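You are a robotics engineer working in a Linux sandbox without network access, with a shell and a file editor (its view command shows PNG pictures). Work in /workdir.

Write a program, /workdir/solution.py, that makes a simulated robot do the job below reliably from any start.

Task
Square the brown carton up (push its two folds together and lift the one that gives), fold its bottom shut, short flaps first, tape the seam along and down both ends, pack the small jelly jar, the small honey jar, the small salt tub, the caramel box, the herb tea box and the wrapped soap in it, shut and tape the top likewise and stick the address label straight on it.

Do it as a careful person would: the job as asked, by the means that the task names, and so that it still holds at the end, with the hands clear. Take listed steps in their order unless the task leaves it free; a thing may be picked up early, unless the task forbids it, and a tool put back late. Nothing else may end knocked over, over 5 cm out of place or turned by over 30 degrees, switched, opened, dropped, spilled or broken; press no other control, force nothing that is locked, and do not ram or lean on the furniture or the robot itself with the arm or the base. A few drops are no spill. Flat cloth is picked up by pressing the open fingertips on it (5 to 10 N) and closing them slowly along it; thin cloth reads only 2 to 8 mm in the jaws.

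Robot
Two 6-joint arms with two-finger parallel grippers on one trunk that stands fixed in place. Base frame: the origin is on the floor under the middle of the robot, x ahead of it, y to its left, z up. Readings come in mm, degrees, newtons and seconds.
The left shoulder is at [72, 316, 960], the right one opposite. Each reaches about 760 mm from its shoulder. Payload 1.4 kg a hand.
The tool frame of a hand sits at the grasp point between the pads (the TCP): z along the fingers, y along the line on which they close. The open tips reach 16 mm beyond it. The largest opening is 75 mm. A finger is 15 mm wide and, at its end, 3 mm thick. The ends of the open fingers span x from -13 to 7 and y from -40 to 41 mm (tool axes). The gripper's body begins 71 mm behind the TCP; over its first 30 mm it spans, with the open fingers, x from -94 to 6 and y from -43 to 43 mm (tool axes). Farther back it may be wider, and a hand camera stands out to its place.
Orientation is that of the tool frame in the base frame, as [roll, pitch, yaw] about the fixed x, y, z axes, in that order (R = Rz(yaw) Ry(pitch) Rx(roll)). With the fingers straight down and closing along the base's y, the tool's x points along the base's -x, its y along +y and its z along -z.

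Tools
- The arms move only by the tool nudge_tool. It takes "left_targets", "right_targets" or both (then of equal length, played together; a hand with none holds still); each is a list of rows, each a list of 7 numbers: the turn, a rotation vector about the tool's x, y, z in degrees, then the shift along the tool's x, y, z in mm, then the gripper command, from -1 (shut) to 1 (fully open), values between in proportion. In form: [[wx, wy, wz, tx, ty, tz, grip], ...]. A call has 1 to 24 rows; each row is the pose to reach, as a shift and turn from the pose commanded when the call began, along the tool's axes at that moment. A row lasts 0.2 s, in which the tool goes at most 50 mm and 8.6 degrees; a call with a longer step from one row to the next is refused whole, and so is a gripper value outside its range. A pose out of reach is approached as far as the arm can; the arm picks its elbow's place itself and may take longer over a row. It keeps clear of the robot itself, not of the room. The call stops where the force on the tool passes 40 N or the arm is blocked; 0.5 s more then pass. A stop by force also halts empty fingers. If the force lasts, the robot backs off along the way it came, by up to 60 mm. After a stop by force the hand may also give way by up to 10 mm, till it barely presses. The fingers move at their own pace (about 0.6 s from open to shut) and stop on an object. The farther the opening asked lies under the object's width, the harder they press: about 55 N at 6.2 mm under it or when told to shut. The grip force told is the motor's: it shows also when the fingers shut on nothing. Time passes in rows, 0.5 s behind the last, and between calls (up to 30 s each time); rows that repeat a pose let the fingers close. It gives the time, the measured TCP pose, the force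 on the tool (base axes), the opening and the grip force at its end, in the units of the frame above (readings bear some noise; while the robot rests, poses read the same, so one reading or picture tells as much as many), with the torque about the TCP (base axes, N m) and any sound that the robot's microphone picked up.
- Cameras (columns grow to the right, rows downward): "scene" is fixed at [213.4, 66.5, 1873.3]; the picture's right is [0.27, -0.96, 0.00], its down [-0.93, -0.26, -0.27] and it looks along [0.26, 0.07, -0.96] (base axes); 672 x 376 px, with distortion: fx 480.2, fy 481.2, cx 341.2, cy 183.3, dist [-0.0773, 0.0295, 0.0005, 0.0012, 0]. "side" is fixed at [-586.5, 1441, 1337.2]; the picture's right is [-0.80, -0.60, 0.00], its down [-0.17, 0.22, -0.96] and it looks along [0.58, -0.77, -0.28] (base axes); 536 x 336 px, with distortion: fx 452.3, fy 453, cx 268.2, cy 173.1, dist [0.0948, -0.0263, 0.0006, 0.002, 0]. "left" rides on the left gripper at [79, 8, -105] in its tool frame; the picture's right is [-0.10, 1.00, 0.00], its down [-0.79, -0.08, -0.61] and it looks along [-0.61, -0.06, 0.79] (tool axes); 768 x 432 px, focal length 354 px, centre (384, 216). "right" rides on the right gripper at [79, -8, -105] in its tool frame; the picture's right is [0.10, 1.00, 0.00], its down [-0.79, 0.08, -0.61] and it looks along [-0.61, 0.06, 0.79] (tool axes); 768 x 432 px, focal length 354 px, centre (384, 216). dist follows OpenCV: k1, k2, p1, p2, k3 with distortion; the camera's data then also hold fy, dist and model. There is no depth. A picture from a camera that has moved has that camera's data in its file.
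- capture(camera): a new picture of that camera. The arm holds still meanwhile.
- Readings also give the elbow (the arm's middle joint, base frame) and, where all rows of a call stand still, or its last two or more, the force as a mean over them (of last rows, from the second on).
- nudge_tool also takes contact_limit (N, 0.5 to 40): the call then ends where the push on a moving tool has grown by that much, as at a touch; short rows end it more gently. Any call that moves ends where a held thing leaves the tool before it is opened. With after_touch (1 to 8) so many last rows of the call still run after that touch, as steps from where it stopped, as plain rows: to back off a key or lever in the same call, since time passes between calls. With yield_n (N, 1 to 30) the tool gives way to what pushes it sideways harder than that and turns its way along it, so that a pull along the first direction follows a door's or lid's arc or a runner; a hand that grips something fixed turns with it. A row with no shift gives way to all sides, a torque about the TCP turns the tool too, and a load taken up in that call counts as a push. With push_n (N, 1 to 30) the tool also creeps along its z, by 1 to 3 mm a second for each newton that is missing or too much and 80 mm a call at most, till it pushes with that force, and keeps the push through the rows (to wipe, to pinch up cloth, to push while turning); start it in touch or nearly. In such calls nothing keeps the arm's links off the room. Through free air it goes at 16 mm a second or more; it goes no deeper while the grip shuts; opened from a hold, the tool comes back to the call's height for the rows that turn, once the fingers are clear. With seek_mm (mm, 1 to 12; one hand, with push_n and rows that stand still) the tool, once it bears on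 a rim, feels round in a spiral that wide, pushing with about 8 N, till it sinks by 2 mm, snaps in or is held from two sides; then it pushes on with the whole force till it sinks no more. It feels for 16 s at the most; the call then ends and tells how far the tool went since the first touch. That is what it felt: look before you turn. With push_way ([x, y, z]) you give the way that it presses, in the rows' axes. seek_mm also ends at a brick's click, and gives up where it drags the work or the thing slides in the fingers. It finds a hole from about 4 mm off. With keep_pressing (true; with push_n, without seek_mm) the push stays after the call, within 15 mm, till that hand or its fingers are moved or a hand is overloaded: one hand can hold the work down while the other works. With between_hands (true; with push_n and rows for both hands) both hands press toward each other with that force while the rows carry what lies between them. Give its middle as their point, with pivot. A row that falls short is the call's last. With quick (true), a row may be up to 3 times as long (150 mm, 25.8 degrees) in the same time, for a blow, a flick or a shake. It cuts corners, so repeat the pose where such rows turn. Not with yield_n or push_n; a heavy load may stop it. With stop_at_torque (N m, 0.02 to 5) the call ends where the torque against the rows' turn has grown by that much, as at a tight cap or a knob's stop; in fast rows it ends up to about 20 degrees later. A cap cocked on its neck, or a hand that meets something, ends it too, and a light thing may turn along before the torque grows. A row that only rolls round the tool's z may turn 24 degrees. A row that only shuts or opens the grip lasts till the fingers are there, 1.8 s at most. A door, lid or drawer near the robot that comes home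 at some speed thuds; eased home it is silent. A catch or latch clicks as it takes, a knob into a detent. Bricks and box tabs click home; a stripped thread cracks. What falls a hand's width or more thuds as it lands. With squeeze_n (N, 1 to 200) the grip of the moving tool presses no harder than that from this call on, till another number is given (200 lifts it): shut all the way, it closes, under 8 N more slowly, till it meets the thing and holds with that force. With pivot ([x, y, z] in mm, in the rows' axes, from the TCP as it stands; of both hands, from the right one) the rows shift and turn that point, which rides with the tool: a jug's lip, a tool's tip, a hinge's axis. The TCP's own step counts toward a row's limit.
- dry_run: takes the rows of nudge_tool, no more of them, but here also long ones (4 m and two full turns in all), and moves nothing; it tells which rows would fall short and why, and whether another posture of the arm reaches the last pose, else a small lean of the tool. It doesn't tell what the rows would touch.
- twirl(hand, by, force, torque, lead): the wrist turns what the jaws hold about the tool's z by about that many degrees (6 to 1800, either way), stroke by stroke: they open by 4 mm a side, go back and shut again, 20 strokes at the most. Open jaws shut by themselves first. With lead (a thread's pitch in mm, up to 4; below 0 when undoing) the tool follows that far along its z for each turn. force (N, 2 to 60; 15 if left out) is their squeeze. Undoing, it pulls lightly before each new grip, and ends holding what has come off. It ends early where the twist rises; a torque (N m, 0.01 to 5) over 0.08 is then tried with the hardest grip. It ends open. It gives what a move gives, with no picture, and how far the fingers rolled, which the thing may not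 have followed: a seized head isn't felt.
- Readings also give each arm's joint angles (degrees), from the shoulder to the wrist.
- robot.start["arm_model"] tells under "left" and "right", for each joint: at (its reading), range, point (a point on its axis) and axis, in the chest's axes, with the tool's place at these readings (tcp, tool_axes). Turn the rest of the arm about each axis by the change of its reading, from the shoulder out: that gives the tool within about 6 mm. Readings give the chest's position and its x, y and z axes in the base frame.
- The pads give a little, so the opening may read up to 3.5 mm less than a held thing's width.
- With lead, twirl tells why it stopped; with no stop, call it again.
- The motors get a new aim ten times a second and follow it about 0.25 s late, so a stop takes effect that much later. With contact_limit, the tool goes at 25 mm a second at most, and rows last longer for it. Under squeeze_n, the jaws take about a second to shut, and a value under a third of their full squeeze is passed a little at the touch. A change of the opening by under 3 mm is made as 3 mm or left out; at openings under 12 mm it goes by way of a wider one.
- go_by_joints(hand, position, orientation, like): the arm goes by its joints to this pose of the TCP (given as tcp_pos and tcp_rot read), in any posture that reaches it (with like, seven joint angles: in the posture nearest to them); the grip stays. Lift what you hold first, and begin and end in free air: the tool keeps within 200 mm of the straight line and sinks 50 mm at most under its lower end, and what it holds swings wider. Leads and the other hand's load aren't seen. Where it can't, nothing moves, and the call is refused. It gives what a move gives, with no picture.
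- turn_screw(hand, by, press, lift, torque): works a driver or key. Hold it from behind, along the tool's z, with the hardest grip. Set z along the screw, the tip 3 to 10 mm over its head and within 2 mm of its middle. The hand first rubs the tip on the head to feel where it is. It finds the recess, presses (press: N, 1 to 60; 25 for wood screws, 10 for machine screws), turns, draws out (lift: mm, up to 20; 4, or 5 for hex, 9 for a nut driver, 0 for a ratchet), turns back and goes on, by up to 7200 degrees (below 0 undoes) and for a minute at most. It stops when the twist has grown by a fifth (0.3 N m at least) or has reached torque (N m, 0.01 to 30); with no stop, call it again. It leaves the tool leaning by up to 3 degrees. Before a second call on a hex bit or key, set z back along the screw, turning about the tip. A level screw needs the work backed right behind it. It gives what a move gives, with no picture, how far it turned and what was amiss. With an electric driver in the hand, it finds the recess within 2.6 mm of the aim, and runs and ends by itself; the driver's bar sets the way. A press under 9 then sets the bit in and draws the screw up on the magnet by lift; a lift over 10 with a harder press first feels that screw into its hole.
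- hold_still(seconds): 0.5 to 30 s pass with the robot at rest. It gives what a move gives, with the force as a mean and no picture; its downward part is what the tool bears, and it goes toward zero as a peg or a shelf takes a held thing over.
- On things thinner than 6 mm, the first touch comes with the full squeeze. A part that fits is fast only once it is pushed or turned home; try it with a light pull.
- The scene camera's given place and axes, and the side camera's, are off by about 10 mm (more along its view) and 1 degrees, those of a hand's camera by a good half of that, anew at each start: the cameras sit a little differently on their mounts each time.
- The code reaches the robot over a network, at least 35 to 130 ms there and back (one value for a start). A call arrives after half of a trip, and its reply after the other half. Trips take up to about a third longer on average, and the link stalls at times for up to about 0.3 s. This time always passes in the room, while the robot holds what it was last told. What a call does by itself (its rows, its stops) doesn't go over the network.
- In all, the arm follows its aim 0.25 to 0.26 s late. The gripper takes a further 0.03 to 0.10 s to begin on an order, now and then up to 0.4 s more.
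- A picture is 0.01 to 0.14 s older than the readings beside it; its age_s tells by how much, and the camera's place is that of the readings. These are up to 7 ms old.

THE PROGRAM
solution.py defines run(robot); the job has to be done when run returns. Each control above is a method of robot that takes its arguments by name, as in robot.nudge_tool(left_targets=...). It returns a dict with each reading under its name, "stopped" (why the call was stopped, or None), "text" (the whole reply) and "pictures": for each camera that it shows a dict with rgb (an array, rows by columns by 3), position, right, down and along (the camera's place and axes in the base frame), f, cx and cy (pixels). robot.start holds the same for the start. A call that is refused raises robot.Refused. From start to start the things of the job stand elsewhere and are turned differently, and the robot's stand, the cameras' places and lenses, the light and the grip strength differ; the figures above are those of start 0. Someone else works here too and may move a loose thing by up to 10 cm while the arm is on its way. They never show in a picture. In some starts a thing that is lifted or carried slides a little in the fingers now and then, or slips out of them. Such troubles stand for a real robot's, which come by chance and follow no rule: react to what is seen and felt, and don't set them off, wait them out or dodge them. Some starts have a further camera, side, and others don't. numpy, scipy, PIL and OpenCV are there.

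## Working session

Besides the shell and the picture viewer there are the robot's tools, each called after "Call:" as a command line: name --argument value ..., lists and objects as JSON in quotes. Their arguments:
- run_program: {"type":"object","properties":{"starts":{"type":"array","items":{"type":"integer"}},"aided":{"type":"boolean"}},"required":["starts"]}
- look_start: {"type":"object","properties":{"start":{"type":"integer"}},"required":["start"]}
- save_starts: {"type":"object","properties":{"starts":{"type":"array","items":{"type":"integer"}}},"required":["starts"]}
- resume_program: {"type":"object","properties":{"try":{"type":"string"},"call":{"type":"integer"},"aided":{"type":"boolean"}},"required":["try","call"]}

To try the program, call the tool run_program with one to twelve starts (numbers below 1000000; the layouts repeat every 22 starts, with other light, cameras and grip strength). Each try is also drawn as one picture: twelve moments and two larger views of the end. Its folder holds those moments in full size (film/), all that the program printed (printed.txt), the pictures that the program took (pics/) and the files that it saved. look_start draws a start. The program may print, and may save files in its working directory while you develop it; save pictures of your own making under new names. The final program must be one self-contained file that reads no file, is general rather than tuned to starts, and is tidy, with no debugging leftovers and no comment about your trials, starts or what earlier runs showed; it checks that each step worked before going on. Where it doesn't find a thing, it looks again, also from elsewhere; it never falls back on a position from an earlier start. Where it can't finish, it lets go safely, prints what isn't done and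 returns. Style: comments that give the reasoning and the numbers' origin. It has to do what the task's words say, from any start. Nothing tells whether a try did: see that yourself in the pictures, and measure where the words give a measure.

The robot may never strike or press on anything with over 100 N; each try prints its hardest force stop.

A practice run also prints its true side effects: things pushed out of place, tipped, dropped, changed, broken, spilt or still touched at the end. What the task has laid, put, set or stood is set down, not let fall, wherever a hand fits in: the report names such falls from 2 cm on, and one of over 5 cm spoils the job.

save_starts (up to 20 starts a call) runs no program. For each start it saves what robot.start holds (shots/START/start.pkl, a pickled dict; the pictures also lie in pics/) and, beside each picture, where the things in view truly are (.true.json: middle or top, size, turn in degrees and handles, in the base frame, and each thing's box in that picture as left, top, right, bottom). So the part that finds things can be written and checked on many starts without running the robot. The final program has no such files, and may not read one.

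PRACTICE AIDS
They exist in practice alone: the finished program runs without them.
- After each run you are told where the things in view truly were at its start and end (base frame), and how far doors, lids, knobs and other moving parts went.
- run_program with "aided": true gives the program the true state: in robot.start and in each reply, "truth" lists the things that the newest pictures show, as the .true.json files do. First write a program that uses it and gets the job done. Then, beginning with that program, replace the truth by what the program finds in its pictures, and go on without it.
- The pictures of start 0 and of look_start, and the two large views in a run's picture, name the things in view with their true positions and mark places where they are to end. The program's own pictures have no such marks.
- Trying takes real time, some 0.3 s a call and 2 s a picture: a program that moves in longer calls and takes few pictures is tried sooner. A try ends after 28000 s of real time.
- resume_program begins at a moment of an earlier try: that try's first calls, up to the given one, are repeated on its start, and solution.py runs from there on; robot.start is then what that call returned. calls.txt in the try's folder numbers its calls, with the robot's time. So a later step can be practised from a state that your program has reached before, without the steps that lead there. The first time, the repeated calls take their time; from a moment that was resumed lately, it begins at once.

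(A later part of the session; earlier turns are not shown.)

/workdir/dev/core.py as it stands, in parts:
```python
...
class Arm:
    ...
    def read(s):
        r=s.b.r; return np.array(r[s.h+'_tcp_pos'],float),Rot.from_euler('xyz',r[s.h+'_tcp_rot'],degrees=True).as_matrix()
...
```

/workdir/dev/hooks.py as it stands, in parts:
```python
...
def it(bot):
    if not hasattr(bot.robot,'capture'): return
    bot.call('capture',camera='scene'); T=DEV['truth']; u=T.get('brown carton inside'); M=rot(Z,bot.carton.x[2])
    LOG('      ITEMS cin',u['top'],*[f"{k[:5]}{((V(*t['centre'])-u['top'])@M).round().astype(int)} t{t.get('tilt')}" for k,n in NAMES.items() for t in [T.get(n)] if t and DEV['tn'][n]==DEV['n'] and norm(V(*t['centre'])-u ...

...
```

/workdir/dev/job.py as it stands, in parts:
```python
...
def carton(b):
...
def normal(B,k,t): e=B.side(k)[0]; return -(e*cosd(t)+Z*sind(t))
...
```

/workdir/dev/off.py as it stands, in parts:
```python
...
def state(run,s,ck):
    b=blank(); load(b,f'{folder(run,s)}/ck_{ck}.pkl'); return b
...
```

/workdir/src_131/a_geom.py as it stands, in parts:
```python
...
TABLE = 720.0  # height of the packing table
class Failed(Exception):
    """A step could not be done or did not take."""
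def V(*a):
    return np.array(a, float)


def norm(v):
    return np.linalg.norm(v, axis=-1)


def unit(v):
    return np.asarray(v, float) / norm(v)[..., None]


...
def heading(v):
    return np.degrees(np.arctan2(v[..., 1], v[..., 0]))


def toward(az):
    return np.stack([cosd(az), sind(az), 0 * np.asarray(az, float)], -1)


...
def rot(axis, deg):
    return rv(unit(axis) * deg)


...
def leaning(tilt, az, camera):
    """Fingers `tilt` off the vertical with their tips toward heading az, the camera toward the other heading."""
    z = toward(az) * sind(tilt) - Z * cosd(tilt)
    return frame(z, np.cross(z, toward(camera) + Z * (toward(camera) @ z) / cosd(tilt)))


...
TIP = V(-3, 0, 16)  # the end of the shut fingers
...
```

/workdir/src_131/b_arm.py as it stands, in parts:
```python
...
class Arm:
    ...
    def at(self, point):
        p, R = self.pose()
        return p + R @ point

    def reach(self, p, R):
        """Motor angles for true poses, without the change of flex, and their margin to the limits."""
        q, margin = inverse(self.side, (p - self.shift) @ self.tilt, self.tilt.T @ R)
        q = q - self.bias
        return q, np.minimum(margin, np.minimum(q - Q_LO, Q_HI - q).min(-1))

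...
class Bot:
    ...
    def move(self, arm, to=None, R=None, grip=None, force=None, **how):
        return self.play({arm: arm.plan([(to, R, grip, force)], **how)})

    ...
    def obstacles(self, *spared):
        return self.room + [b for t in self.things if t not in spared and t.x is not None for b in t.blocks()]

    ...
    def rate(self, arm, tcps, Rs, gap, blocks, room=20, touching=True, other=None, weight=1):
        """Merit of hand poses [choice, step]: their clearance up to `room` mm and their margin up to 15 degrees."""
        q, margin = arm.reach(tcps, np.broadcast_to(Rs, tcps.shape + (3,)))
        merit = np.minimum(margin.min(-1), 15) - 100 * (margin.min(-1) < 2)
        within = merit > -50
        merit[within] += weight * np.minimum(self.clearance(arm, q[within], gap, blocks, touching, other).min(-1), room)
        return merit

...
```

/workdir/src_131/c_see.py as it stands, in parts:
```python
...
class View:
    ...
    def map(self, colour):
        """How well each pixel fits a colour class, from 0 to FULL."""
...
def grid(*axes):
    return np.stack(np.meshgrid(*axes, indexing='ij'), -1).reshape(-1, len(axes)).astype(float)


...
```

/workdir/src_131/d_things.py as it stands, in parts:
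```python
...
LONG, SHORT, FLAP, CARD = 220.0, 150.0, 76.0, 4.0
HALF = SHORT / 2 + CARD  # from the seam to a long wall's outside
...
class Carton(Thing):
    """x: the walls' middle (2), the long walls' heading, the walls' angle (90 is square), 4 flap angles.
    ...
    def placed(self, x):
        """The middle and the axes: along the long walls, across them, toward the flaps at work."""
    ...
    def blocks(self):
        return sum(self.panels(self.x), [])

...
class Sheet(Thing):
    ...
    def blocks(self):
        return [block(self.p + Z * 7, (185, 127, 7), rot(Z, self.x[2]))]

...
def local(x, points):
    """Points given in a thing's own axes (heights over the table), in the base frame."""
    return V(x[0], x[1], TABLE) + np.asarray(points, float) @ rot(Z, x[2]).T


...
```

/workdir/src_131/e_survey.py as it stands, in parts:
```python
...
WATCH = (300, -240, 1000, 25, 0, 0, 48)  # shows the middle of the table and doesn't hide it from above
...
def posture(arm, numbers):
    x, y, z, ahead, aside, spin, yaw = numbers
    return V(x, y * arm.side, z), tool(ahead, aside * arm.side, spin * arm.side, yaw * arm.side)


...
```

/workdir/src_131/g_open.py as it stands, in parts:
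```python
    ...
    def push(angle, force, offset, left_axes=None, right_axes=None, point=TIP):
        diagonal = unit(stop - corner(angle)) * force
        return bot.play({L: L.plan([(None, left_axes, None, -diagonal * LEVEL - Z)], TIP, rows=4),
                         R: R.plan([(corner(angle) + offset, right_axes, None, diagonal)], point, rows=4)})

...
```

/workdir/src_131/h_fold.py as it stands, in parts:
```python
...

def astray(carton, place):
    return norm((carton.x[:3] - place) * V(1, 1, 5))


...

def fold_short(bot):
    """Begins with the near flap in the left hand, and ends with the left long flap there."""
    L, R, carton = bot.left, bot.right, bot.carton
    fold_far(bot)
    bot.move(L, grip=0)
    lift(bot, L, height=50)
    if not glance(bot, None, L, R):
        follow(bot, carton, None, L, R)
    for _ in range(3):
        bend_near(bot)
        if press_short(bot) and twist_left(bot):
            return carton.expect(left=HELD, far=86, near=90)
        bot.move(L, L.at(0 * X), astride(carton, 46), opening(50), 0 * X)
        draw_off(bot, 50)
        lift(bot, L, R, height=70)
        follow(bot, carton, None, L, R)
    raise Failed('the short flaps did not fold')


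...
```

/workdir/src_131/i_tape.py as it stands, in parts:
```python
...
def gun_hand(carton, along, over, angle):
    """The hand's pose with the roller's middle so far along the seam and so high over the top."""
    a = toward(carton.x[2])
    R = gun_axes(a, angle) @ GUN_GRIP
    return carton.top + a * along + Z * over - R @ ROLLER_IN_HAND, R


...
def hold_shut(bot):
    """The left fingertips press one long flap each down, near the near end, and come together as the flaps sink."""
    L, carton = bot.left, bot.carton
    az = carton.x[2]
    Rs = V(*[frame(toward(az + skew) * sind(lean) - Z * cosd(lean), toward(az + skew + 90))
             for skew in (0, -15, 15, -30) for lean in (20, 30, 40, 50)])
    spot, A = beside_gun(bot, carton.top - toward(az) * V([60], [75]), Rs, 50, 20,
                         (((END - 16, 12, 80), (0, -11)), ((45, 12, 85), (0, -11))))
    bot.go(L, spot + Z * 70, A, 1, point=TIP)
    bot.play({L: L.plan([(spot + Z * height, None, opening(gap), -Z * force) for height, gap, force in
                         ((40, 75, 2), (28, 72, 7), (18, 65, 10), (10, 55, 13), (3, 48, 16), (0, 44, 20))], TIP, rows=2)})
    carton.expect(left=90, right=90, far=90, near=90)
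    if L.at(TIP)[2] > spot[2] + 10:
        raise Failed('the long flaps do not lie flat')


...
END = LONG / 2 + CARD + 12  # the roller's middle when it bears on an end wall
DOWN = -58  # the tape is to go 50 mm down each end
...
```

```bash
cd /workdir; cat src/f_carry.py; grep -n "def shift_parcel" -B1 -A32 src/*.py | cut -d- -f3- | head -60;  awk '/CKPT turn call/,/CKPT pack/' runs/132_start180/log.txt | grep -v "^   r\|dq\|anchored" | grep "saw\|shove\|recog" | cut -c1-150
```

```text
# =====================================================================================
# Carrying the goods
# =====================================================================================
PINCH = V(-3, 0, 6)  # the middle of what the pads touch in a shallow grip


def grips(item):
    """Tool axes that close level on the item: from all sides, leaning about the closing line."""
    headings = np.arange(0, 360, 15) if item.round else item.x[2] + np.arange(0, 360, 90)
    return np.array([tool(lean, yaw=h) for h in headings for lean in (0, -10, 10, -20, 20, 30, 40, 50)])


def rate_grips(bot, arm, item, Rs, p):
    """The merit of coming down with these tool axes on the item as it would stand at p."""
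    tcps = (p + Z * item.hold - Rs @ PINCH)[:, None] + V(0 * Z, 65 * Z)
    merit = bot.rate(arm, tcps, Rs[:, None], 75, bot.obstacles(item), 8, False, weight=3)
    return merit + 12 * (-Rs[:, 2, 2] - 1)


def width_in(item, R):
    return item.size[1] if item.round else abs(R[:, 1] @ rot(Z, item.x[2])) @ item.size


def take(bot, arm, item, choose, zone):
    """Picks the item up with the tool axes that choose() gives for it as it stands.

    Neighbours that leave the hand no room, perhaps only since something was moved, are first set aside, outside the zone.
    """
    settled, dealt_with = False, [item]
    for _ in range(6):
        while (first := easiest(bot, [item])) not in dealt_with:
            LOG('   first', first.name, 'for', item.name)  #D
            set_aside(bot, first, zone + [block(item.p, (70, 70, 99))])
            dealt_with.append(first)
        R, before = choose(), item.x
        bot.go(arm, item.p + Z * (item.size[2] + 55), R, 1, point=PINCH)
        moved = 0 if settled else follow(bot, item, arm)
        turn = 0 if item.round else wrap(item.x[2] - before[2], 90)
        settled = moved == np.inf and norm(item.x[:2] - before[:2]) < 10  # it is there, but only to be made out from farther off
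        if moved > 25 or abs(turn) > 20:
            continue
        R = rot(Z, turn) @ R
        p, width = item.p + Z * item.hold, width_in(item, R)
        bot.play({arm: arm.plan([(p + Z * 40, R), (p + Z * 15,), (p,)], PINCH, step=20)})
        blocked = arm.at(PINCH)[2] > p[2] + 8  # a finger stands on something
        if not blocked:
            # Thin cartons are spoilt by a hard grip; glass is heavier and takes more.
            bot.play({arm: arm.plan([(None, None, -1)])}, squeeze_n=25 if item.round else 12)
            if abs(arm.gap - width + 1) < 6:
                arm.load = item.weight, PINCH + R.T @ Z * (item.size[2] / 2 - item.hold)
                arm.held, item.grasp = V((*(PINCH + R.T @ Z * (27 - item.hold)), 27)), (R, item.x[2])
                if not bot.move(arm, p + Z * 80, point=PINCH, step=25):
                    bot.move(arm, rows=5)  # if the fingers are empty, they need a second to show it
                if arm.gap > width - 8:
                    bot.things.remove(item)
                    item.holder, arm.lost_at = arm, None
                    return
                arm.load = arm.held = None
        bot.play({arm: arm.plan([(None, None, 1), (p + Z * 80,)], PINCH)})
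        if blocked:  # either it or a neighbour is not where it was
            views, settled = [bot.look(camera) for camera in (None, arm)], False
            for other in neighbours(bot, item, 200):
                locate(bot, views, other, other.x)
            LOG('   blocked', [(t.name, t.x.round(), err(t, DEV['truth'])) for t in neighbours(bot, item, 200)])  #D
    raise Failed(f'the {item.name} could not be picked up')


def put(bot, arm, item, p, R, rise=70):
    """Sets the held item down at p with the tool at R. If it slips out on the way, it is looked for."""
    width, grip = width_in(item, item.grasp[0]), p + Z * item.hold
    bot.go(arm, grip + Z * rise, R, point=PINCH)
    if arm.gap > width - 8:
        bot.play({arm: arm.plan([(grip + Z * 15,)], PINCH, step=25) + arm.plan([(grip,)], PINCH, rows=1)})
    item.holder = None
    if arm.gap < width - 8 or arm.lost_at is not None:
        return find_lost(bot, arm, item)
    arm.load = arm.held = None
    bot.play({arm: arm.plan([(None, None, opening(min(75, width + 12)))])}, squeeze_n=200)
    bot.move(arm, grip + Z * rise, point=PINCH, step=25)
    item.x = V(p[0], p[1], item.grasp[1] + heading(R @ item.grasp[0].T @ X))
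    bot.things.append(item)


def hand_for(bot, item):
    return bot.left if item.round else bot.right


def neighbours(bot, item, within):
    """The goods on the table that near to the item, which is one of them."""
    return [other for other in bot.items if other in bot.things and norm(other.p - item.p) < within]


def easiest(bot, items):
    """Of these items the one that leaves the hand most room, or a neighbour that has to go first."""
    def merit(item):
        return rate_grips(bot, hand_for(bot, item), item, grips(item), item.p).max()

    best = max(items, key=merit)
    return best if merit(best) > 12 else max(neighbours(bot, best, 110), key=merit)


def free_spot(bot, item, zone):
    """A place outside the zone, on its own hand's side, where that hand reaches the item well when upright."""
    side = hand_for(bot, item).side
    spots = grid(np.arange(max(bot.edge + 60, 290), 620, 15), np.arange(*((bot.fence + 85, 0) if side > 0 else (0, 660)), 15), [TABLE])
    out = norm((spots - base(side)) * LEVEL)
    room, at_gun = distance(spots + Z * 30, bot.obstacles(item)), distance(spots, hand_zone(bot.right, [gun_grip(bot.gun.x)]))
    merit = np.minimum(room, 70) - 5 * np.maximum(42 - room, 0) - 3 * np.maximum(40 - distance(spots, zone), 0) \
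        - 0.7 * np.maximum(40 - at_gun, 0) - 0.02 * norm(spots - item.p) - 0.5 * np.maximum(out - 450, 0) - np.maximum(270 - out, 0)
    return spots[merit.argmax()]


def best_turn(bot, arm, item, R, spot):
    """The merit of setting the item down there from this grip, and the tool axes that do it best."""
    turns = np.arange(-90, 91, 15)
    Rs = rv(turns[:, None] * Z) @ R
    merit = rate_grips(bot, arm, item, Rs, spot) - 0.02 * abs(turns)
    return merit.max(), Rs[merit.argmax()]


def put_aside(bot, arm, zone):
    item = next(item for item in bot.items if item.holder is arm)
    spot = free_spot(bot, item, zone)
    put(bot, arm, item, spot, best_turn(bot, arm, item, item.grasp[0], spot)[1])


def set_aside(bot, item, zone):
    arm, spot = hand_for(bot, item), free_spot(bot, item, zone)

    def choose():
        Rs = grips(item)
        merit = rate_grips(bot, arm, item, Rs, item.p)
        return Rs[max(merit.argsort()[-10:], key=lambda i: merit[i] + best_turn(bot, arm, item, Rs[i], spot)[0])]

    take(bot, arm, item, choose, zone)
    put_aside(bot, arm, zone)


def hand_zone(arm, poses):
    """Where goods would be in the way of the open hand at these poses."""
    return [block(middle * LEVEL + Z * TABLE, (radius, radius, 99)) for pose in poses
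            for middle, radius in zip(*arm.balls(arm.reach(*pose)[0], 75)) if middle[2] - radius < TABLE + 70]


def clear_for(bot, arm, poses, margin=28):
    zone = hand_zone(arm, poses)
    for item in bot.items:
        if zone and item in bot.things and distance(item.p, zone) < margin:
            set_aside(bot, item, zone + standing_zone(bot))

src/g_open.py:161:def shift_parcel(bot, place):
    """Slides the full, taped carton toward this place, which takes 10 N. The fingertips bear beyond the ends of the label."""
    carton, height = bot.carton, bot.carton.top[2] - TABLE
    tow(bot, np.linspace(carton.x[:3], place, 9), V((-85, 25, height), (80, -25, height)), 8, 4.5)
    watch(bot, *bot.arms)
    follow(bot, carton, None, *bot.arms)


CAP = V(-3, -10, 2)  # where a corner of the carton sits between the open fingers


def open_tube(bot, most):
    """Pushes the folds together and lifts the right one, which gives, up and over. Tells whether it gave.

    The folds are round and only give when the left finger bears low on its fold and the right one high.
    The left finger is the stop; the right one pushes along the diagonal, ever less as the tube opens.
    """
    L, R, sheet = bot.left, bot.right, bot.carton
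    for _ in range(3):
        a, yaw = toward(sheet.x[2]), sheet.x[2] + 90
        stop = sheet.p - a * 185
        bot.go(L, stop - a * 22 + Z * 50, tool(5, -35, yaw=yaw), -1, point=TIP)
        bot.go(R, stop + a * 392 + Z * 50, tool(5, yaw=yaw), -1, point=TIP)
        if follow(bot, sheet, None, L, R) < 8:
            break
    a = toward(sheet.x[2])
    stop = sheet.p - a * 185

    def corner(angle):
        return stop + a * (LONG + SHORT * cosd(angle)) + Z * (CARD + SHORT * sind(angle))

    def push(angle, force, offset, left_axes=None, right_axes=None, point=TIP):
        diagonal = unit(stop - corner(angle)) * force
    saw carton [497. -61. -31.  90.  90.  90.  90.  90.] moved 3 sup 0.68/203 cpu 0.2 err None  c [455, -128, 846] yaw -30.0 tilt 90; cin [494, -62, 8
    recognise on end [0.88] [561. -94. -29.  90.   1.   0.   4.   0.]
    saw carton [559. -96. -29.  90.   1.   1.   1.   2.] moved 3 sup 0.74/293 cpu 0.2 err None  c [519, -164, 833] yaw 61.0 tilt 90; cin [595, -118, 8
    recognise upright [0.9] [465.   2. -32.  90.   4.   2.   5.   1.]
```

```bash
cd /workdir; sed -n 76,160p src/g_open.py; sed -n 245,340p src/g_open.py; awk '/CKPT fold call/,/CKPT seal call/' runs/132_start180/log.txt | grep "saw\|glance\|TRUE\|Failed\|!" | cut -c1-210
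```

```text
def choose_flat_place(bot):
    """Where the sheet is squared up: both hands get at its folds, and then the left one at a flap."""
    L, R, blocks = bot.left, bot.right, fixtures(bot)
    # Fingertips that go down to the table are rated 20 mm over it, and so the feeder counts as that much taller.
    taller = blocks + [(middle + Z * 20, *shape) for middle, *shape in bot.label.blocks()]

    def merit(xs):
        total = rate_room(xs, np.r_[rim(185, 127, 10), rim(140, 90, 10)], blocks[1:], 25)
        total -= 0.06 * norm((xs - V(470, -70, -98)) * V(1, 1, 3)) + np.maximum(0, bot.edge + 70 + 185 * abs(cosd(xs[:, 2])) - xs[:, 0])
        total -= 0.3 * np.maximum(0, bot.fence + 430 - xs[:, 1])  # the boxes need a strip along the fence
        for arm, A, at, gap, weight in ((L, tool(5, -35), (-205, 0, 25), 0, 2), (R, tool(5), (205, 0, 25), 0, 1),
                                        (R, tool(25, -10), (10, 0, 142), 0, 1), (R, tool(22, 35), (-70, 0, 125), 75, 1)):
            poses = [(local(x, at + rot(Z, 90) @ A @ -TIP), rot(Z, x[2] + 90) @ A) for x in xs]
            total += weight * rate_poses(bot, arm, poses, gap, taller)
        tubes = [Carton((*local(x, -75 * X)[:2], x[2] + 3, 90, 0, 0, 0, 0), 'lying') for x in xs]
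        return total + 1.5 * rate_flap_ways(bot, tubes, blocks)

    xs = grid(np.arange(420, 541, 15), np.arange(-125, 41, 15), (-114, -106, -98, -90, -82))
    bot.flat_place = climb(xs[merit(xs).argsort()[-3:]], (6, 6, 3), merit)[0]


def drag_way(bot):
    """Poses of the sheet from where it lies to its place, bent round what stands in the way."""
    t, blocks = np.linspace(0, 1, 9)[:, None], fixtures(bot)[1:]
    straight = bot.carton.x + (bot.flat_place - bot.carton.x) * t

    def merit(bend):
        room = V(*[distance(local(x, rim(185, 127, 10)), blocks).min() for x in straight + 4 * t * (1 - t) * bend])
        return np.minimum(room, 15).sum() - 0.1 * norm(bend * V(1, 1, 3))

    return straight + 4 * t * (1 - t) * max(grid((-50, -25, 0, 25), (-40, 0, 40), (-10, 0, 10)), key=merit)


def work_zone(bot, way):
    """Where no goods may stand: the sheet's way, the hands at its folds, and the carton as it is swung round."""
    zone = [block(local(x, 0 * X), (190, 132, 99), rot(Z, x[2])) for x in way]
    zone.append(block(local(bot.flat_place, (-35, 0, 0)), (265, 135, 99), rot(Z, bot.flat_place[2])))
    zone.append(block(local(bot.flat_place, (-185, -200, 0)), (55, 100, 99), rot(Z, bot.flat_place[2])))
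    return zone + standing_zone(bot)


def make_room(bot):
    zone = work_zone(bot, drag_way(bot))
    for _ in range(12):
        items = [item for item in bot.items for gap in [distance(item.p, zone)]
                 if gap < 30 and distance(free_spot(bot, item, zone), zone) > gap + 8]
        if not items:
            return
        set_aside(bot, easiest(bot, items), zone)


def tow(bot, way, spots, press, pull):
    """Slides the carton through nine poses under two fingertips, which press and pull with these forces on its spots."""
    paths = V(*[local(x, spots) for x in way]).swapaxes(0, 1)
    for arm, path in zip(bot.arms, paths):
        Rs = V(*[tool(ahead, 12 * arm.side, yaw=yaw * arm.side) for ahead in range(0, 50, 10) for yaw in (0, 20)])
        merit = bot.rate(arm, path[None] - (Rs @ TIP)[:, None], Rs[:, None], 0, fixtures(bot)) - 10 * Rs[:, 0, 2]
        bot.go(arm, path[0] + Z * 50, Rs[merit.argmax()], -1, point=TIP)
    if follow(bot, bot.carton, None, *bot.arms) > 25:
        return
    bot.move_both(*[(path[0] + Z * 5,) for path in paths], point=TIP, step=20)
    bot.move_both(*[(path[0], None, None, -press * Z) for path in paths], point=TIP, rows=2)
    for i in (*range(1, 9), 8, 8):
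        ahead = unit(paths[:, i] - paths[:, i - 1] + 1e-6)
        lag = ((paths[:, i] - [arm.at(TIP) for arm in bot.arms]) * ahead).sum(1).mean()
        pulls = ahead * pull * (i < 8 or lag > 8)
        bot.play({arm: arm.steer((path[i], None, None, along - press * Z), most=press + 4, rows=2, rolling=True, slack=4)
                  for arm, path, along in zip(bot.arms, paths, pulls)})
    bot.move_both(*[(arm.at(TIP), None, None, -Z) for arm in bot.arms], point=TIP, rows=2)
    bot.move_both(*[(path[-1] + Z * 70, None, None, 0 * X) for path in paths], point=TIP, rows=4)
    bot.carton.x[:3] = (way[0] + 3 * way[-1]) / 4


def drag(bot):
    """Slides the sheet to its place. The table holds it back with 0.3 of what bears on it."""
    for enough in (22, 22, 30, 45, 60):
        watch(bot, *bot.arms)
        follow(bot, bot.carton, None, *bot.arms)
        if norm((bot.carton.x - bot.flat_place) * V(1, 1, 3)) < enough:
            return
        make_room(bot)
        tow(bot, drag_way(bot), V((-85, -25, 12), (85, -25, 13)), 5, 1.6)
    raise Failed('the flat carton could not be slid into reach')


        if open_tube(bot, most):
            return
    raise Failed('the carton did not open')


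def seize_flap(bot, arm):
    carton = bot.carton
    watch(bot, bot.other(arm), where=ASIDE)
    for gap in (45, 70, 70):  # a flap that is missed may have been bent
        hover(bot, carton, lambda: {arm: (*flap_way(carton, arm.side)[0], opening(gap), 0 * X)}, [bot.other(arm)])
        *way, grip = flap_way(carton, arm.side)
        if bot.play({arm: arm.plan(way)}) and bot.move(arm, *grip, step=12):
            bot.play({arm: arm.plan([(None, None, -1)])}, squeeze_n=200)
            if 1 < arm.gap < 8:
                return
        let_go(bot, arm)
    raise Failed('the flap was missed')


def let_go(bot, arm):
    """Opens the fingers on a flap and draws them off it."""
    bot.move(arm, grip=0, force=0 * X)
    clear = arm.aim[0] + bot.carton.placed(bot.carton.x)[3] * 50
    bot.move(arm, clear, arm.reaching(arm.aim[1], clear), step=25)


def stand(bot, arm, place, state):
    """The hand takes a flap and swings the carton to this place, with the flaps at work on top. It keeps its hold."""
    seize_flap(bot, arm)
    carton = bot.carton
    (grip, R), middle = flap_grip(carton, arm.side), carton.placed(carton.x)[0]
    arm.load = 1.2, R.T @ (middle - grip)
    goal = Carton(np.r_[place, carton.x[3:]], state)
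    turn, ways = rotvec(flap_grip(goal, arm.side)[1] @ R.T), []
    end, bulk = goal.placed(goal.x)[0], np.concatenate(carton.parts(carton.x)) - middle
    for t in np.linspace(0, 1, 6):
        T = rv(turn * t)
        p = (middle + (end - middle) * t) * LEVEL + Z * (TABLE + 25 - 15 * t - (bulk @ T[2]).min())
        ways.append((p + T @ (grip - middle), T @ R))
    swung = bot.play({arm: arm.plan(ways, step=25, turn=5)})
    arm.load = None
    if swung and arm.gap > 1:
        bot.move(arm, end + T @ (grip - middle) - Z * 3, step=8)
        bot.move(arm, *arm.pose())  # wherever it has come down, the hand neither carries nor presses it
        bot.things[0] = bot.carton = goal
        return True
    bot.move(arm, grip=0)
    bot.move(arm, arm.aim[0] - arm.aim[1][:, 2] * 45, step=15)
    recognise(bot, carton, goal)
    return False


def push_off(bot):
    """Where the lying carton leaves the left hand no room before the robot's body, its left end is pushed ahead."""
    L, carton = bot.left, bot.carton
    for _ in range(3):
        q = L.reach(*(V(*part) for part in zip(*flap_way(carton, -1))))[0]
        lack = 12 - (distance(L.balls(q, 45)[0], bot.room[:1]) - L.balls(q, 45)[1]).min()
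        if lack < 4:
            return
        middle, a, _, out = carton.placed(carton.x)
        edge = middle - a * 90 + out * (RIM['n'] + FLAP) + Z * (HALF - 10)  # of the upper long flap
        bot.go(L, edge + out * 25 + Z * 50, tool(15), -1, point=TIP)
        bot.move(L, edge + out * 25, point=TIP, step=25)
        bot.creep(L, [(edge + out * (6 - (lack + 6) * t), None, None, 0 * X) for t in (0, .5, 1, 1)], most=4)
        bot.play({L: L.plan([(edge + out * 25, None, None, 0 * X), (edge + out * 25 + Z * 90,)], TIP)})
        follow(bot, carton, None, *bot.arms)


def stand_on_flaps(bot):
    """Ends with the near flap in the left hand. Folding turns the carton by about 4 degrees, which is allowed for."""
    place = bot.places['folding bottom'] - 4 * Z
    for _ in range(3):
        if bot.carton.state != 'lying':
            return slide(bot, place)
        push_off(bot)
        if stand(bot, bot.left, place, 'on flaps'):
            return
    raise Failed('the carton could not be stood up')


def slide(bot, place):
    """The left hand takes the near flap and slides the carton to this place, which takes up to 5 N when it is full."""
    L, carton = bot.left, bot.carton
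    seize_flap(bot, L)
    for _ in range(4):
        change = place - carton.x[:3]
        if norm(change * V(1, 1, 4)) < 20:
            return
        (p, R), middle = L.pose(), carton.p
        bot.creep(L, [(middle + change * LEVEL * t + T @ (p - middle), T @ R, None, 0 * X)
                      for t in np.linspace(0, 1, 3 + int(norm(change * V(1, 1, 4)) / 15))[1:]
                      for T in [rot(Z, change[2] * t)]], 0 * X, most=8, rows=2)
        bot.move(L, *L.pose(), force=0 * X)
        carton.x[:3] = place
        follow(bot, carton, None, bot.right)
    saw carton [442. -43. -40.  96.   6.   1.  -0.  10.] moved 8 sup 0.79/112 cpu 0.1 err None  c [391, -103, 847] yaw -39.0 tilt 90; cin [440, -43, 891] yaw -39.0 tilt None; bb=-1 fb=0 lb=0 rb=-0 bw=89 lw=91 r
    saw carton [446. -29. -34.  89.   7.   1.   0.  11.] moved 6 sup 0.88/145 cpu 0.2 err None  c [396, -90, 847] yaw -33.0 tilt 90; cin [438, -26, 891] yaw -33.0 tilt None; bb=-1 fb=0 lb=2 rb=36 bw=94 lw=86 rw
    glance [437. -38. -35.  88.  77.   1.  -3.  13.] moved 11 sup 0.59/178  c [398, -94, 846] yaw -35.0 tilt 90; cin [442, -31, 891] yaw -35.0 tilt None; bb=-2 fb=0 lb=0 rb=64 bw=92 lw=88 rw=88
      TRUE  c [404, -88, 846] yaw -43.0 tilt 90; cin [456, -32, 891] yaw -43.0 tilt None; bb=-2 fb=0 lb=24 rb=64 rt=-0 lw=86 rw=86
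    glance [437. -38. -35.  88.  77.  50.  -3.  13.] moved 0 sup 0.40/126  c [411, -113, 846] yaw -42.0 tilt 90; bb=-2 fb=0 lb=10 rb=64 ft=1 lt=1 bw=94 lw=86 rw=86
      TRUE  c [411, -113, 846] yaw -42.0 tilt 90; bb=-2 fb=0 lb=10 rb=64 ft=1 lt=1 bw=94 lw=86
    saw carton [467. -58. -42.  86.  75.  49.  -2.   3.] moved 36 sup 0.69/240 cpu 0.7 err None  c [411, -113, 846] yaw -42.0 tilt 90; bb=-2 fb=0 lb=10 rb=64 bt=0 ft=1 bw=94 lw=86
      TRUE  c [412, -113, 846] yaw -43.0 tilt 90; cin [465, -57, 891] yaw -43.0 tilt None; bb=0 fb=-1 lb=92 rb=64 lt=1 bw=93 lw=87
    glance [467. -58. -42.  86.  75.  50.  -2.   3.] moved 0 sup 0.52/110  c [408, -113, 846] yaw -43.0 tilt 90; cin [460, -57, 891] yaw -43.0 tilt None; bb=0 fb=-1 lb=51 rb=64 lt=1 bw=93 lw=87 rw=87
      TRUE  c [415, -115, 846] yaw -43.0 tilt 90; bb=-0 fb=-1 lb=114 rb=105 lt=1 bw=93 lw=87 rw=87
      TRUE  c [426, -125, 847] yaw -34.0 tilt 90; bb=58 fb=-1 lb=89 rb=104 ft=-0 bw=92 lw=88 rw=88
      TRUE  c [428, -127, 849] yaw -35.0 tilt 90; bb=46 fb=-1 lb=87 rb=89 lt=1 bw=93 lw=87 rw=87
    glance [476. -60. -37.  89.  87.  88.  48.  -4.] moved 9 sup 0.89/107  c [428, -127, 849] yaw -35.0 tilt 90; cin [472, -64, 894] yaw -35.0 tilt None; bb=46 fb=-1 lb=87 rb=89 lt=1 bw=92 lw=88
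      TRUE  c [430, -127, 850] yaw -35.0 tilt 90; cin [476, -65, 894] yaw -35.0 tilt None; bb=32 fb=90 lb=90 rb=90 bw=91 lw=89 rw=89
    glance [477. -66. -36.  89.  85.  86.  28.  95.] moved 8 sup 0.73/31  c [429, -128, 846] yaw -36.0 tilt 90; cin [474, -66, 891] yaw -36.0 tilt None; bb=29 fb=90 lb=90 rb=90 bw=91 lw=89 rw=89
      TRUE  c [428, -131, 846] yaw -36.0 tilt 90; cin [473, -68, 891] yaw -36.0 tilt None; bb=90 fb=90 lb=90 rb=90 bw=91 lw=89 rw=89
```

```bash
cd /workdir; cat > /tmp/t.py <<'E'
exec(open('/workdir/dev/off.py').read())
bot=state(132,180,'seal'); carton=bot.carton
for a in bot.arms:
    p,R=posture(a,WATCH); a.goal=a.reach(p,R)[0]; a.aim=(p,R)
for state_,home in (('on flaps',V(480,-45,-32)),('upright',V(500,-55,-32))):
 for off in (0,15,30,45,60):
  x=home+toward(-32)*off
  carton.x=np.r_[x,90,88,88,52,57.]; carton.state=state_
  h=carton.placed(carton.x)[0][2] - TABLE - 12
  out=[]
  for n in (0,-30,-60):
    p=local(carton.x,V(114,n,h)); inward=-toward(x[2])
    depth=20
    P=[(tilt,az,camera) for tilt in (-15, 5, 30, 45, 60) for az in range(-60, 61, 30) for camera in range(0, 360, 30)]
    Rs = V(*[leaning(tilt, heading(inward) + az, camera) for tilt,az,camera in P])
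    there = bot.obstacles(carton) + Carton(np.r_[carton.x[:2] + inward[:2] * depth, carton.x[2:]], carton.state).blocks()
    merits = V(*[np.minimum(bot.rate(arm, (p - inward * 20 - Rs @ TIP)[:, None], Rs[:, None], 0, bot.obstacles()),
                                bot.rate(arm, (p + inward * depth - Rs @ TIP)[:, None], Rs[:, None], 0, there, 10) + 10)
                     for arm in bot.arms])
    i, j = np.unravel_index(merits.argmax(), merits.shape)
    arm=bot.arms[i]; out.append(f'n{n}: {merits[i,j]:.0f} {P[j]}')
  print(state_,off,'gun margin',[bot.right.reach(*gun_hand(carton,END+d,DOWN,96))[1].round() for d in (0,18)],*out)
E
python3 /tmp/t.py
```

```text
on flaps 0 gun margin [np.float64(30.0), np.float64(22.0)] n0: 26 (60, -60, 90) n-30: 31 (60, -60, 90) n-60: 35 (45, -60, 90)
on flaps 15 gun margin [np.float64(24.0), np.float64(14.0)] n0: 14 (60, -60, 60) n-30: 27 (60, -60, 60) n-60: 35 (45, -60, 90)
on flaps 30 gun margin [np.float64(16.0), np.float64(3.0)] n0: -2 (-15, 60, 90) n-30: 16 (60, -60, 300) n-60: 29 (45, -60, 60)
on flaps 45 gun margin [np.float64(5.0), np.float64(-22.0)] n0: -12 (-15, 60, 90) n-30: 2 (-15, 60, 90) n-60: 25 (45, -60, 60)
on flaps 60 gun margin [np.float64(-17.0), np.float64(-35.0)] n0: -110 (-15, 60, 300) n-30: -3 (-15, 60, 300) n-60: 10 (-15, 60, 90)
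upright 0 gun margin [np.float64(34.0), np.float64(26.0)] n0: 8 (60, -60, 300) n-30: 16 (60, -60, 300) n-60: 20 (30, -60, 90)
upright 15 gun margin [np.float64(27.0), np.float64(18.0)] n0: 0 (-15, 60, 90) n-30: 11 (45, -60, 60) n-60: 15 (-15, 60, 120)
upright 30 gun margin [np.float64(19.0), np.float64(7.0)] n0: -7 (-15, 60, 90) n-30: 2 (-15, 60, 90) n-60: 15 (-15, 60, 120)
upright 45 gun margin [np.float64(10.0), np.float64(-11.0)] n0: -101 (-15, 60, 300) n-30: 0 (-15, 60, 90) n-60: 11 (-15, 60, 120)
upright 60 gun margin [np.float64(-5.0), np.float64(-32.0)] n0: -112 (-15, 60, 60) n-30: -5 (-15, 60, 300) n-60: 10 (-15, 60, 90)
```

```bash
cd /workdir; cat > /tmp/new_shove.py <<'E'
def shove(bot, place, within=22):
    """Pushes the folded carton to its place with a fingertip, each time on the spot of wall where that helps most.

    It bears on its rim, 105 mm from its middle on average, which tells how far a push beside the middle turns it.
    The far wall is hard to reach except at its right end.
    """
    carton, weights = bot.carton, V(1, 1, 5)
    height = carton.placed(carton.x)[0][2] - TABLE - 12
    spots = np.r_[grid((-80, 80), (-HALF, HALF), [height]), V((-1, 0, 0), (1, 0, 0), (1, 0, 0)) * (LONG / 2 + CARD) + V((0, 0, height), (0, 0, height), (0, -60, height))]
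    normals = V(Y, -Y, Y, -Y, X, -X, -X)

    def best_push(spot, normal):
        arm_length, inward = np.cross(spot, normal)[2], rot(Z, carton.x[2]) @ normal
        change = (inward * 105 ** 2 + Z * np.degrees(arm_length)) / (105 ** 2 + arm_length ** 2)  # for each mm of push
        depth = np.clip(((place - carton.x[:3]) * weights) @ (change * weights) / norm(change * weights) ** 2, 0, 50)
        after = Carton(np.r_[carton.x[:3] + change * depth, carton.x[3:]], carton.state)
        gain = astray(carton, place) - astray(after, place)
        if gain < 2:
            return (-np.inf,)
        p = local(carton.x, spot) - inward * 4  # the shut fingers touch that far ahead of their middle
        Rs = V(*[leaning(tilt, heading(inward) + az, camera) for tilt in (-15, 5, 30, 45, 60) for az in range(-60, 61, 30)
                 for camera in range(0, 360, 30)])
        there = bot.obstacles(carton) + after.blocks()
        merits = V(*[np.minimum(bot.rate(arm, (p - inward * 16 - Rs @ TIP)[:, None], Rs[:, None], 0, bot.obstacles()),
                                bot.rate(arm, (p + inward * depth - Rs @ TIP)[:, None], Rs[:, None], 0, there, 10) + 10)
                     for arm in bot.arms])
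        i, j = np.unravel_index(merits.argmax(), merits.shape)
        return gain + 2 * min(0, merits[i, j] - 22), bot.arms[i], Rs[j], p, inward, depth, after.x

    for _ in range(10):
        if astray(carton, place) < within:
            return
        merit, *push = max(map(best_push, spots, normals), key=lambda push: push[0])
        if merit < -15:
            break
        arm, R, p, inward, depth, after = push
        bot.go(arm, p - inward * 16, R, -1, point=TIP)
        bot.creep(arm, [(p + inward * d, None, None, 0 * X) for d in (*np.arange(0, depth, 12), depth, depth)], most=7)
        bot.move(arm, p + inward * (depth - 20), force=0 * X, point=TIP, rows=3)
        carton.x = after
        watch(bot, arm)
        follow(bot, carton, None, *bot.arms)
    if astray(carton, place) > within + 18:
        raise Failed('the carton could not be pushed into place')
E
cat > /tmp/sim.py <<'E'
exec(open('/workdir/dev/off.py').read())
which,seed=sys.argv[1],int(sys.argv[2])
if which!='old': exec(open(f'/tmp/{which}_shove.py').read())
rng=np.random.default_rng(seed)
bot=state(132,180,'seal'); carton=bot.carton
for a in bot.arms:
    p,R=posture(a,WATCH); a.goal=a.reach(p,R)[0]; a.aim=(p,R)
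S={}
def go(arm,p,R,*a,**k): S['p']=p
def creep(arm,ways,**k):
    S['n']+=1; p=S['p']+S['bias'][arm.name]
    for w in ways:
        q=w[0]+S['bias'][arm.name]
        for t in np.linspace(0,1,12):
            f=p+(q-p)*t; x=S['x']; l=(f-V(x[0],x[1],f[2]))@rot(Z,x[2])
            da,dn=114+4.5-abs(l[0]),79+4.5-abs(l[1])
            if da>0 and dn>0:
                nrm,d=(-X*np.sign(l[0]),da) if da<dn else (-Y*np.sign(l[1]),dn)
                r=np.cross(l,nrm)[2]; rho=S['rho']
                S['x']=x+d*(rot(Z,x[2])@nrm*rho**2+Z*np.degrees(r))/(rho**2+r*r)
        p=q
bot.go,bot.creep,bot.move=go,creep,lambda *a,**k:None
watch=lambda *a,**k:None
def follow(bot,c,*a): c.x=np.r_[S['x']+rng.normal(size=3)*V(1.5,1.5,.5),90,88,88,52,55]
res=[]
for k in range(40):
    st_=('on flaps','upright')[k%2]; place=V(480,-45,-32) if k%2==0 else V(500,-55,-32)
    S.update(n=0,x=place+rng.normal(size=3)*V(20,20,5),bias={a.name:rng.normal(size=3)*V(3,3,0) for a in bot.arms},rho=rng.uniform(80,115) if k%2==0 else rng.uniform(60,100))
    carton.state=st_; x0=S['x']; follow(bot,carton); ok=1
    try: shove(bot,place)
    except Failed: ok=0
    res.append((S['n'],astray(carton,place),ok))
    if S['n']>=6 or not ok or res[-1][1]>26: print(which,st_,((x0-place)@rot(Z,-32)).round(),'->',((S['x']-place)@rot(Z,-32)).round(),res[-1][0],ok)
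res=V(*res); print(which,'pushes',res[:,0].mean().round(2),'astray',res[:,1].mean().round(1),'>22:',(res[:,1]>22).sum(),'failed',(res[:,2]==0).sum())
E
nproc; (for w in old new; do for s in 1 2; do OMP_NUM_THREADS=1 python3 /tmp/sim.py $w $s > /tmp/sim_$w$s.txt 2>&1 & done; done; wait); cat /tmp/sim_old?.txt /tmp/sim_new?.txt | grep -v Failed
```

```text
2
old on flaps [40. -3.  1.] -> [40. -5.  3.] 10 1
old upright [47. 11.  0.] -> [47. 10.  1.] 10 0
old on flaps [28. 22. -9.] -> [27.  1.  0.] 10 1
old upright [52. -1.  0.] -> [52.  3. -2.] 10 0
old upright [30. 21.  6.] -> [28.  0. -1.] 10 1
old on flaps [46.  3.  8.] -> [44. -0.  1.] 10 0
old pushes 2.5 astray 19.1 >22: 6 failed 3
old upright [26. 66.  5.] -> [36. 11.  1.] 10 1
old upright [26. 25.  2.] -> [29. -1.  2.] 10 1
old on flaps [58. 23.  1.] -> [59. -2.  2.] 10 0
old upright [59. 21.  4.] -> [59. 20.  5.] 10 0
old upright [25. 21. -9.] -> [23.  3. -1.] 10 1
old upright [16. 45.  1.] -> [25.  2. -1.] 10 1
old pushes 2.52 astray 19.9 >22: 6 failed 2
new upright [34. 14. -3.] -> [15.  1. -4.] 10 1
new on flaps [47. 11.  0.] -> [47. 11.  0.] 0 0
new pushes 1.27 astray 16.9 >22: 3 failed 1
new upright [26. 66.  5.] -> [17.  1.  0.] 6 1
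new upright [23. 32. -1.] -> [19. -4.  1.] 7 1
new pushes 1.55 astray 17.6 >22: 1 failed 0
```

```bash
cd /workdir; cat > /tmp/new_shove.py <<'E'
def shove(bot, place, within=22):
    """Pushes the folded carton to its place with a fingertip, each time on the spot of wall where that helps most.

    It bears on its rim, 105 mm from its middle on average, which tells how far a push beside the middle turns it.
    The far wall is hard to reach except at its right end.
    """
    carton, end = bot.carton, LONG / 2 + CARD
    spots = np.r_[grid((-80, 80), (-HALF, HALF), [0]), V((-end, 0, 0), (end, 0, 0), (end, -60, 0))]
    spots[:, 2] = carton.placed(carton.x)[0][2] - TABLE - 12

    def best_push(spot, normal):
        offset, inward = np.cross(spot, normal)[2], rot(Z, carton.x[2]) @ normal
        change = (inward * 105 ** 2 + Z * np.degrees(offset)) / (105 ** 2 + offset ** 2)  # of its pose, for each mm of push
        gain = ((place - carton.x[:3]) * POSE_SCALE) @ unit(change * POSE_SCALE)
        if gain < 7:  # the hands' errors would spoil as much
            return (-np.inf,)
        depth = min(gain / norm(change * POSE_SCALE), 50)
        after = Carton(np.r_[carton.x[:3] + change * depth, carton.x[3:]], carton.state)
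        p = local(carton.x, spot) - inward * 4  # the shut fingers touch that far ahead of their middle
        Rs = V(*[leaning(tilt, heading(inward) + az, camera) for tilt in (-15, 5, 30, 45, 60) for az in range(-60, 61, 30)
                 for camera in range(0, 360, 30)])
        there = bot.obstacles(carton) + after.blocks()
        merits = V(*[np.minimum(bot.rate(arm, (p - inward * 16 - Rs @ TIP)[:, None], Rs[:, None], 0, bot.obstacles()),
                                bot.rate(arm, (p + inward * depth - Rs @ TIP)[:, None], Rs[:, None], 0, there, 10) + 10)
                     for arm in bot.arms])
        i, j = np.unravel_index(merits.argmax(), merits.shape)
        return gain + 2 * min(0, merits[i, j] - 22) if merits[i, j] > 10 else -np.inf, bot.arms[i], Rs[j], p, inward, depth, after.x

    for _ in range(10):
        if astray(carton, place) < within:
            return
        merit, *push = max(map(best_push, spots, (Y, -Y, Y, -Y, X, -X, -X)), key=lambda push: push[0])
        if merit == -np.inf:
            break
        arm, R, p, inward, depth, after = push
        bot.go(arm, p - inward * 16, R, -1, point=TIP)
        bot.creep(arm, [(p + inward * d, None, None, 0 * X) for d in (*np.arange(0, depth, 12), depth, depth)], most=7)
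        bot.move(arm, p + inward * (depth - 20), force=0 * X, point=TIP, rows=3)
        carton.x = after
        watch(bot, arm)
        follow(bot, carton, None, *bot.arms)
    if astray(carton, place) > within + 18:
        raise Failed('the carton could not be pushed into place')
POSE_SCALE=V(1,1,5)
E
(for s in 1 2; do OMP_NUM_THREADS=1 python3 /tmp/sim.py new $s > /tmp/sim_new$s.txt 2>&1 & done; wait;for s in 3 4; do OMP_NUM_THREADS=1 python3 /tmp/sim.py new $s > /tmp/sim_new$s.txt 2>&1 & done; wait); cat /tmp/sim_new?.txt | grep -v Failed; grep -n "^def grid" -A4 src/a_geom.py; grep -n "^def V" -A4 src/a_geom.py
```

```text
new upright [34. 14. -3.] -> [19.  2. -3.] 9 1
new on flaps [47. 11.  0.] -> [47. 11.  0.] 0 0
new pushes 1.25 astray 16.3 >22: 1 failed 1
new upright [26. 66.  5.] -> [17.  1.  0.] 6 1
new on flaps [59. 21.  4.] -> [59.  8.  0.] 3 0
new pushes 1.23 astray 18.5 >22: 1 failed 1
new upright [ 34. -26.  -5.] -> [14. -5. -3.] 6 1
new on flaps [40. 47. -3.] -> [18.  8. -1.] 7 1
new upright [ 25. -44.  -4.] -> [16. -7.  2.] 7 1
new upright [ 35. -29.  -0.] -> [25. -6. -2.] 10 1
new pushes 2.1 astray 16.5 >22: 1 failed 0
new upright [40. 13. -1.] -> [40. 11.  0.] 2 0
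new upright [35. 25.  3.] -> [35. 16.  0.] 6 0
new upright [ 44. -10.   6.] -> [44.  0. -0.] 1 0
new pushes 1.42 astray 17.3 >22: 3 failed 3
21:def V(*a):
22-    return np.array(a, float)
23-
24-
25-def norm(v):
```

```bash
cd /workdir; cat > /tmp/e.py <<'E'
exec(open('/workdir/dev/ed.py').read())
s=open('/workdir/src/h_fold.py').read()
a=s.index('def astray('); b=s.index('def fold_short(')
new=open('/tmp/new_shove.py').read().replace('POSE_SCALE=V(1,1,5)\n','')
s=s[:a]+'''POSE_SCALE = V(1, 1, 5)  # a degree of the carton's heading counts as 5 mm


def astray(carton, place):
    return norm((carton.x[:3] - place) * POSE_SCALE)


'''+new.strip()+'\n\n\n'+s[b:]
open('/workdir/src/h_fold.py','w').write(s)
s=open('/workdir/src/i_tape.py').read()
old="    if L.at(TIP)[2] > spot[2] + 10:\n"
assert old in s
s=s.replace(old,"    if L.at(TIP)[2] > spot[2] + 17:  # on flat flaps, the bent arm reads 5 mm too high, give or take 7\n")
open('/workdir/src/i_tape.py','w').write(s)
E
python3 /tmp/e.py; for f in runs/11[7-9]_*/log.txt runs/12[0-9]_*/log.txt runs/13*/log.txt; do grep -H -B4 "Failed: the tape" $f | grep -v "   r " | cut -c1-190; done | head -60; for s in 171 181 170; do python3 - <<E
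import re
L=[l.split() for l in open('/workdir/runs/131_start$s/calls.txt')]
out=[];prev=None
for l in L[180:520]:
    k=l[3][0] if l[3]!='go_by_joints' else 'J'
    if prev and prev[0]==k: prev[1]+=1
    else: prev=[k,1,l[0]]; out.append(prev)
print($s,' '.join(f'{k}{n}'+(f'@{c}' if n>20 else '') for k,n,c in out))
E
done
```

```text
runs/117_start111/log.txt-#249 t340 go<seize_gun | r [ 629 -463  827] e[ 1 -1  3] f[0.2 0.1 0.1] g75
runs/117_start111/log.txt-    saw tape gun [ 619. -471.   50.] moved 0 sup 0.71/95 cpu 0.1 err [-1.2  0.9  0.3] 
runs/117_start111/log.txt-#252 t342 go<seize_gun | r [ 629 -463  827] e[ 0 -1  3] f[-0.1  0.1  0.2] g75
runs/117_start111/log.txt-    saw tape gun [ 619. -471.   50.] moved 1 sup 0.72/96 cpu 0.1 err [-0.7  1.3  0.4] 
runs/117_start111/log.txt:   ! Failed: the tape gun is out of reach
runs/117_start118/log.txt-#242 t316 hold_shut<tape | l [436  -8 902] e[-5  4  3] f[  2.3  -2.1 -25. ] g44
runs/117_start118/log.txt-      dq [ 3.4  4.9 -5.5 -5.5  3.2 -6.4]
runs/117_start118/log.txt-#244 t327 go<tape | r [ 603  -70 1111] e[17  8  3] f[-7.8 -4.6  2.5] g0
runs/117_start118/log.txt-      anchored [  2.2  -2.7  -2.6 -12.1   1.1  -3.1] 328
runs/117_start118/log.txt:   ! Failed: the tape gun slipped out
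runs/117_start90/log.txt:   ! Failed: the tape did not take
runs/122_start131/log.txt-#261 t341 hold_shut<tape | l [421 -17 904] e[-5  1  5] f[  2.6  -1.6 -25.2] g45
runs/122_start131/log.txt-      dq [ 4.5  6.  -7.9 -3.2  5.2 -8.6]
runs/122_start131/log.txt-#263 t352 go<tape | r [ 595  -68 1113] e[21  9  5] f[-9.9 -6.1  3.3] g0
runs/122_start131/log.txt-      anchored [  2.9  -2.6  -2.9 -13.    1.2  -5.2] 353
runs/122_start131/log.txt:   ! Failed: the tape gun slipped out
runs/127_start169/log.txt-   ! 319  right hand : row 2 (row 2: the arm would meet the other arm; short by 6.0 mm and 1.0 degrees)
runs/127_start169/log.txt-      anchored [ 1.  -0.1  0.2 -1.2 -1.3  1.3] 432
runs/127_start169/log.txt:   ! Failed: the tape gun was blocked
runs/132_start180/log.txt-   ! 567  right hand : row 1 (row 1: the arm would meet the other arm; short by 6.0 mm and 1.0 degrees)
runs/132_start180/log.txt-      anchored [ 1.   0.1  0.7 -2.5  0.2  0.6] 745
runs/132_start180/log.txt:   ! Failed: the tape gun was blocked
171 c1 n17 c2 n12 J1 c3 n8 c3 n7 c3 n1 c2 n4 c2 n58@247 J1 n2 J1 n9 c3 n1 c1 n1 c1 n2 c6 n6 c3 n1 c2 n4 c2 n81@351 c3 n1 c1 n1 c1 n2 c6 n2 c3 n19 c3 n2 c3 n10 c3 n1 c1 n4 c3 n15 c1 n4
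181 n11 c3 n13 c2 n17 c2 n12 c3 n10 c3 n1 c2 n4 c2 n56@266 J1 n2 J1 n9 c3 n1 c1 n1 c1 n2 c6 n7 c3 n7 c3 n2 c2 n4 c2 n80@380 c3 n1 c1 n1 c1 n2 c6 n2 c3 n19 c3 n2 c3 n10 c3 n1
170 n10 c2 n17 c2 n12 J1 c3 n1 c1 n10 c2 n4 c2 n81@248 c3 n1 c1 n1 c1 n2 c6 n8 c3 n2 c3 n2 c3 n20 J1 n1 c3 n2 c3 n10 c3 n2 c1 n6 c3 n14 c1 n4 c3 n14 c1 n4 c3 n15 c1 n4 c3 n14 c1 n4 c3 n12
```

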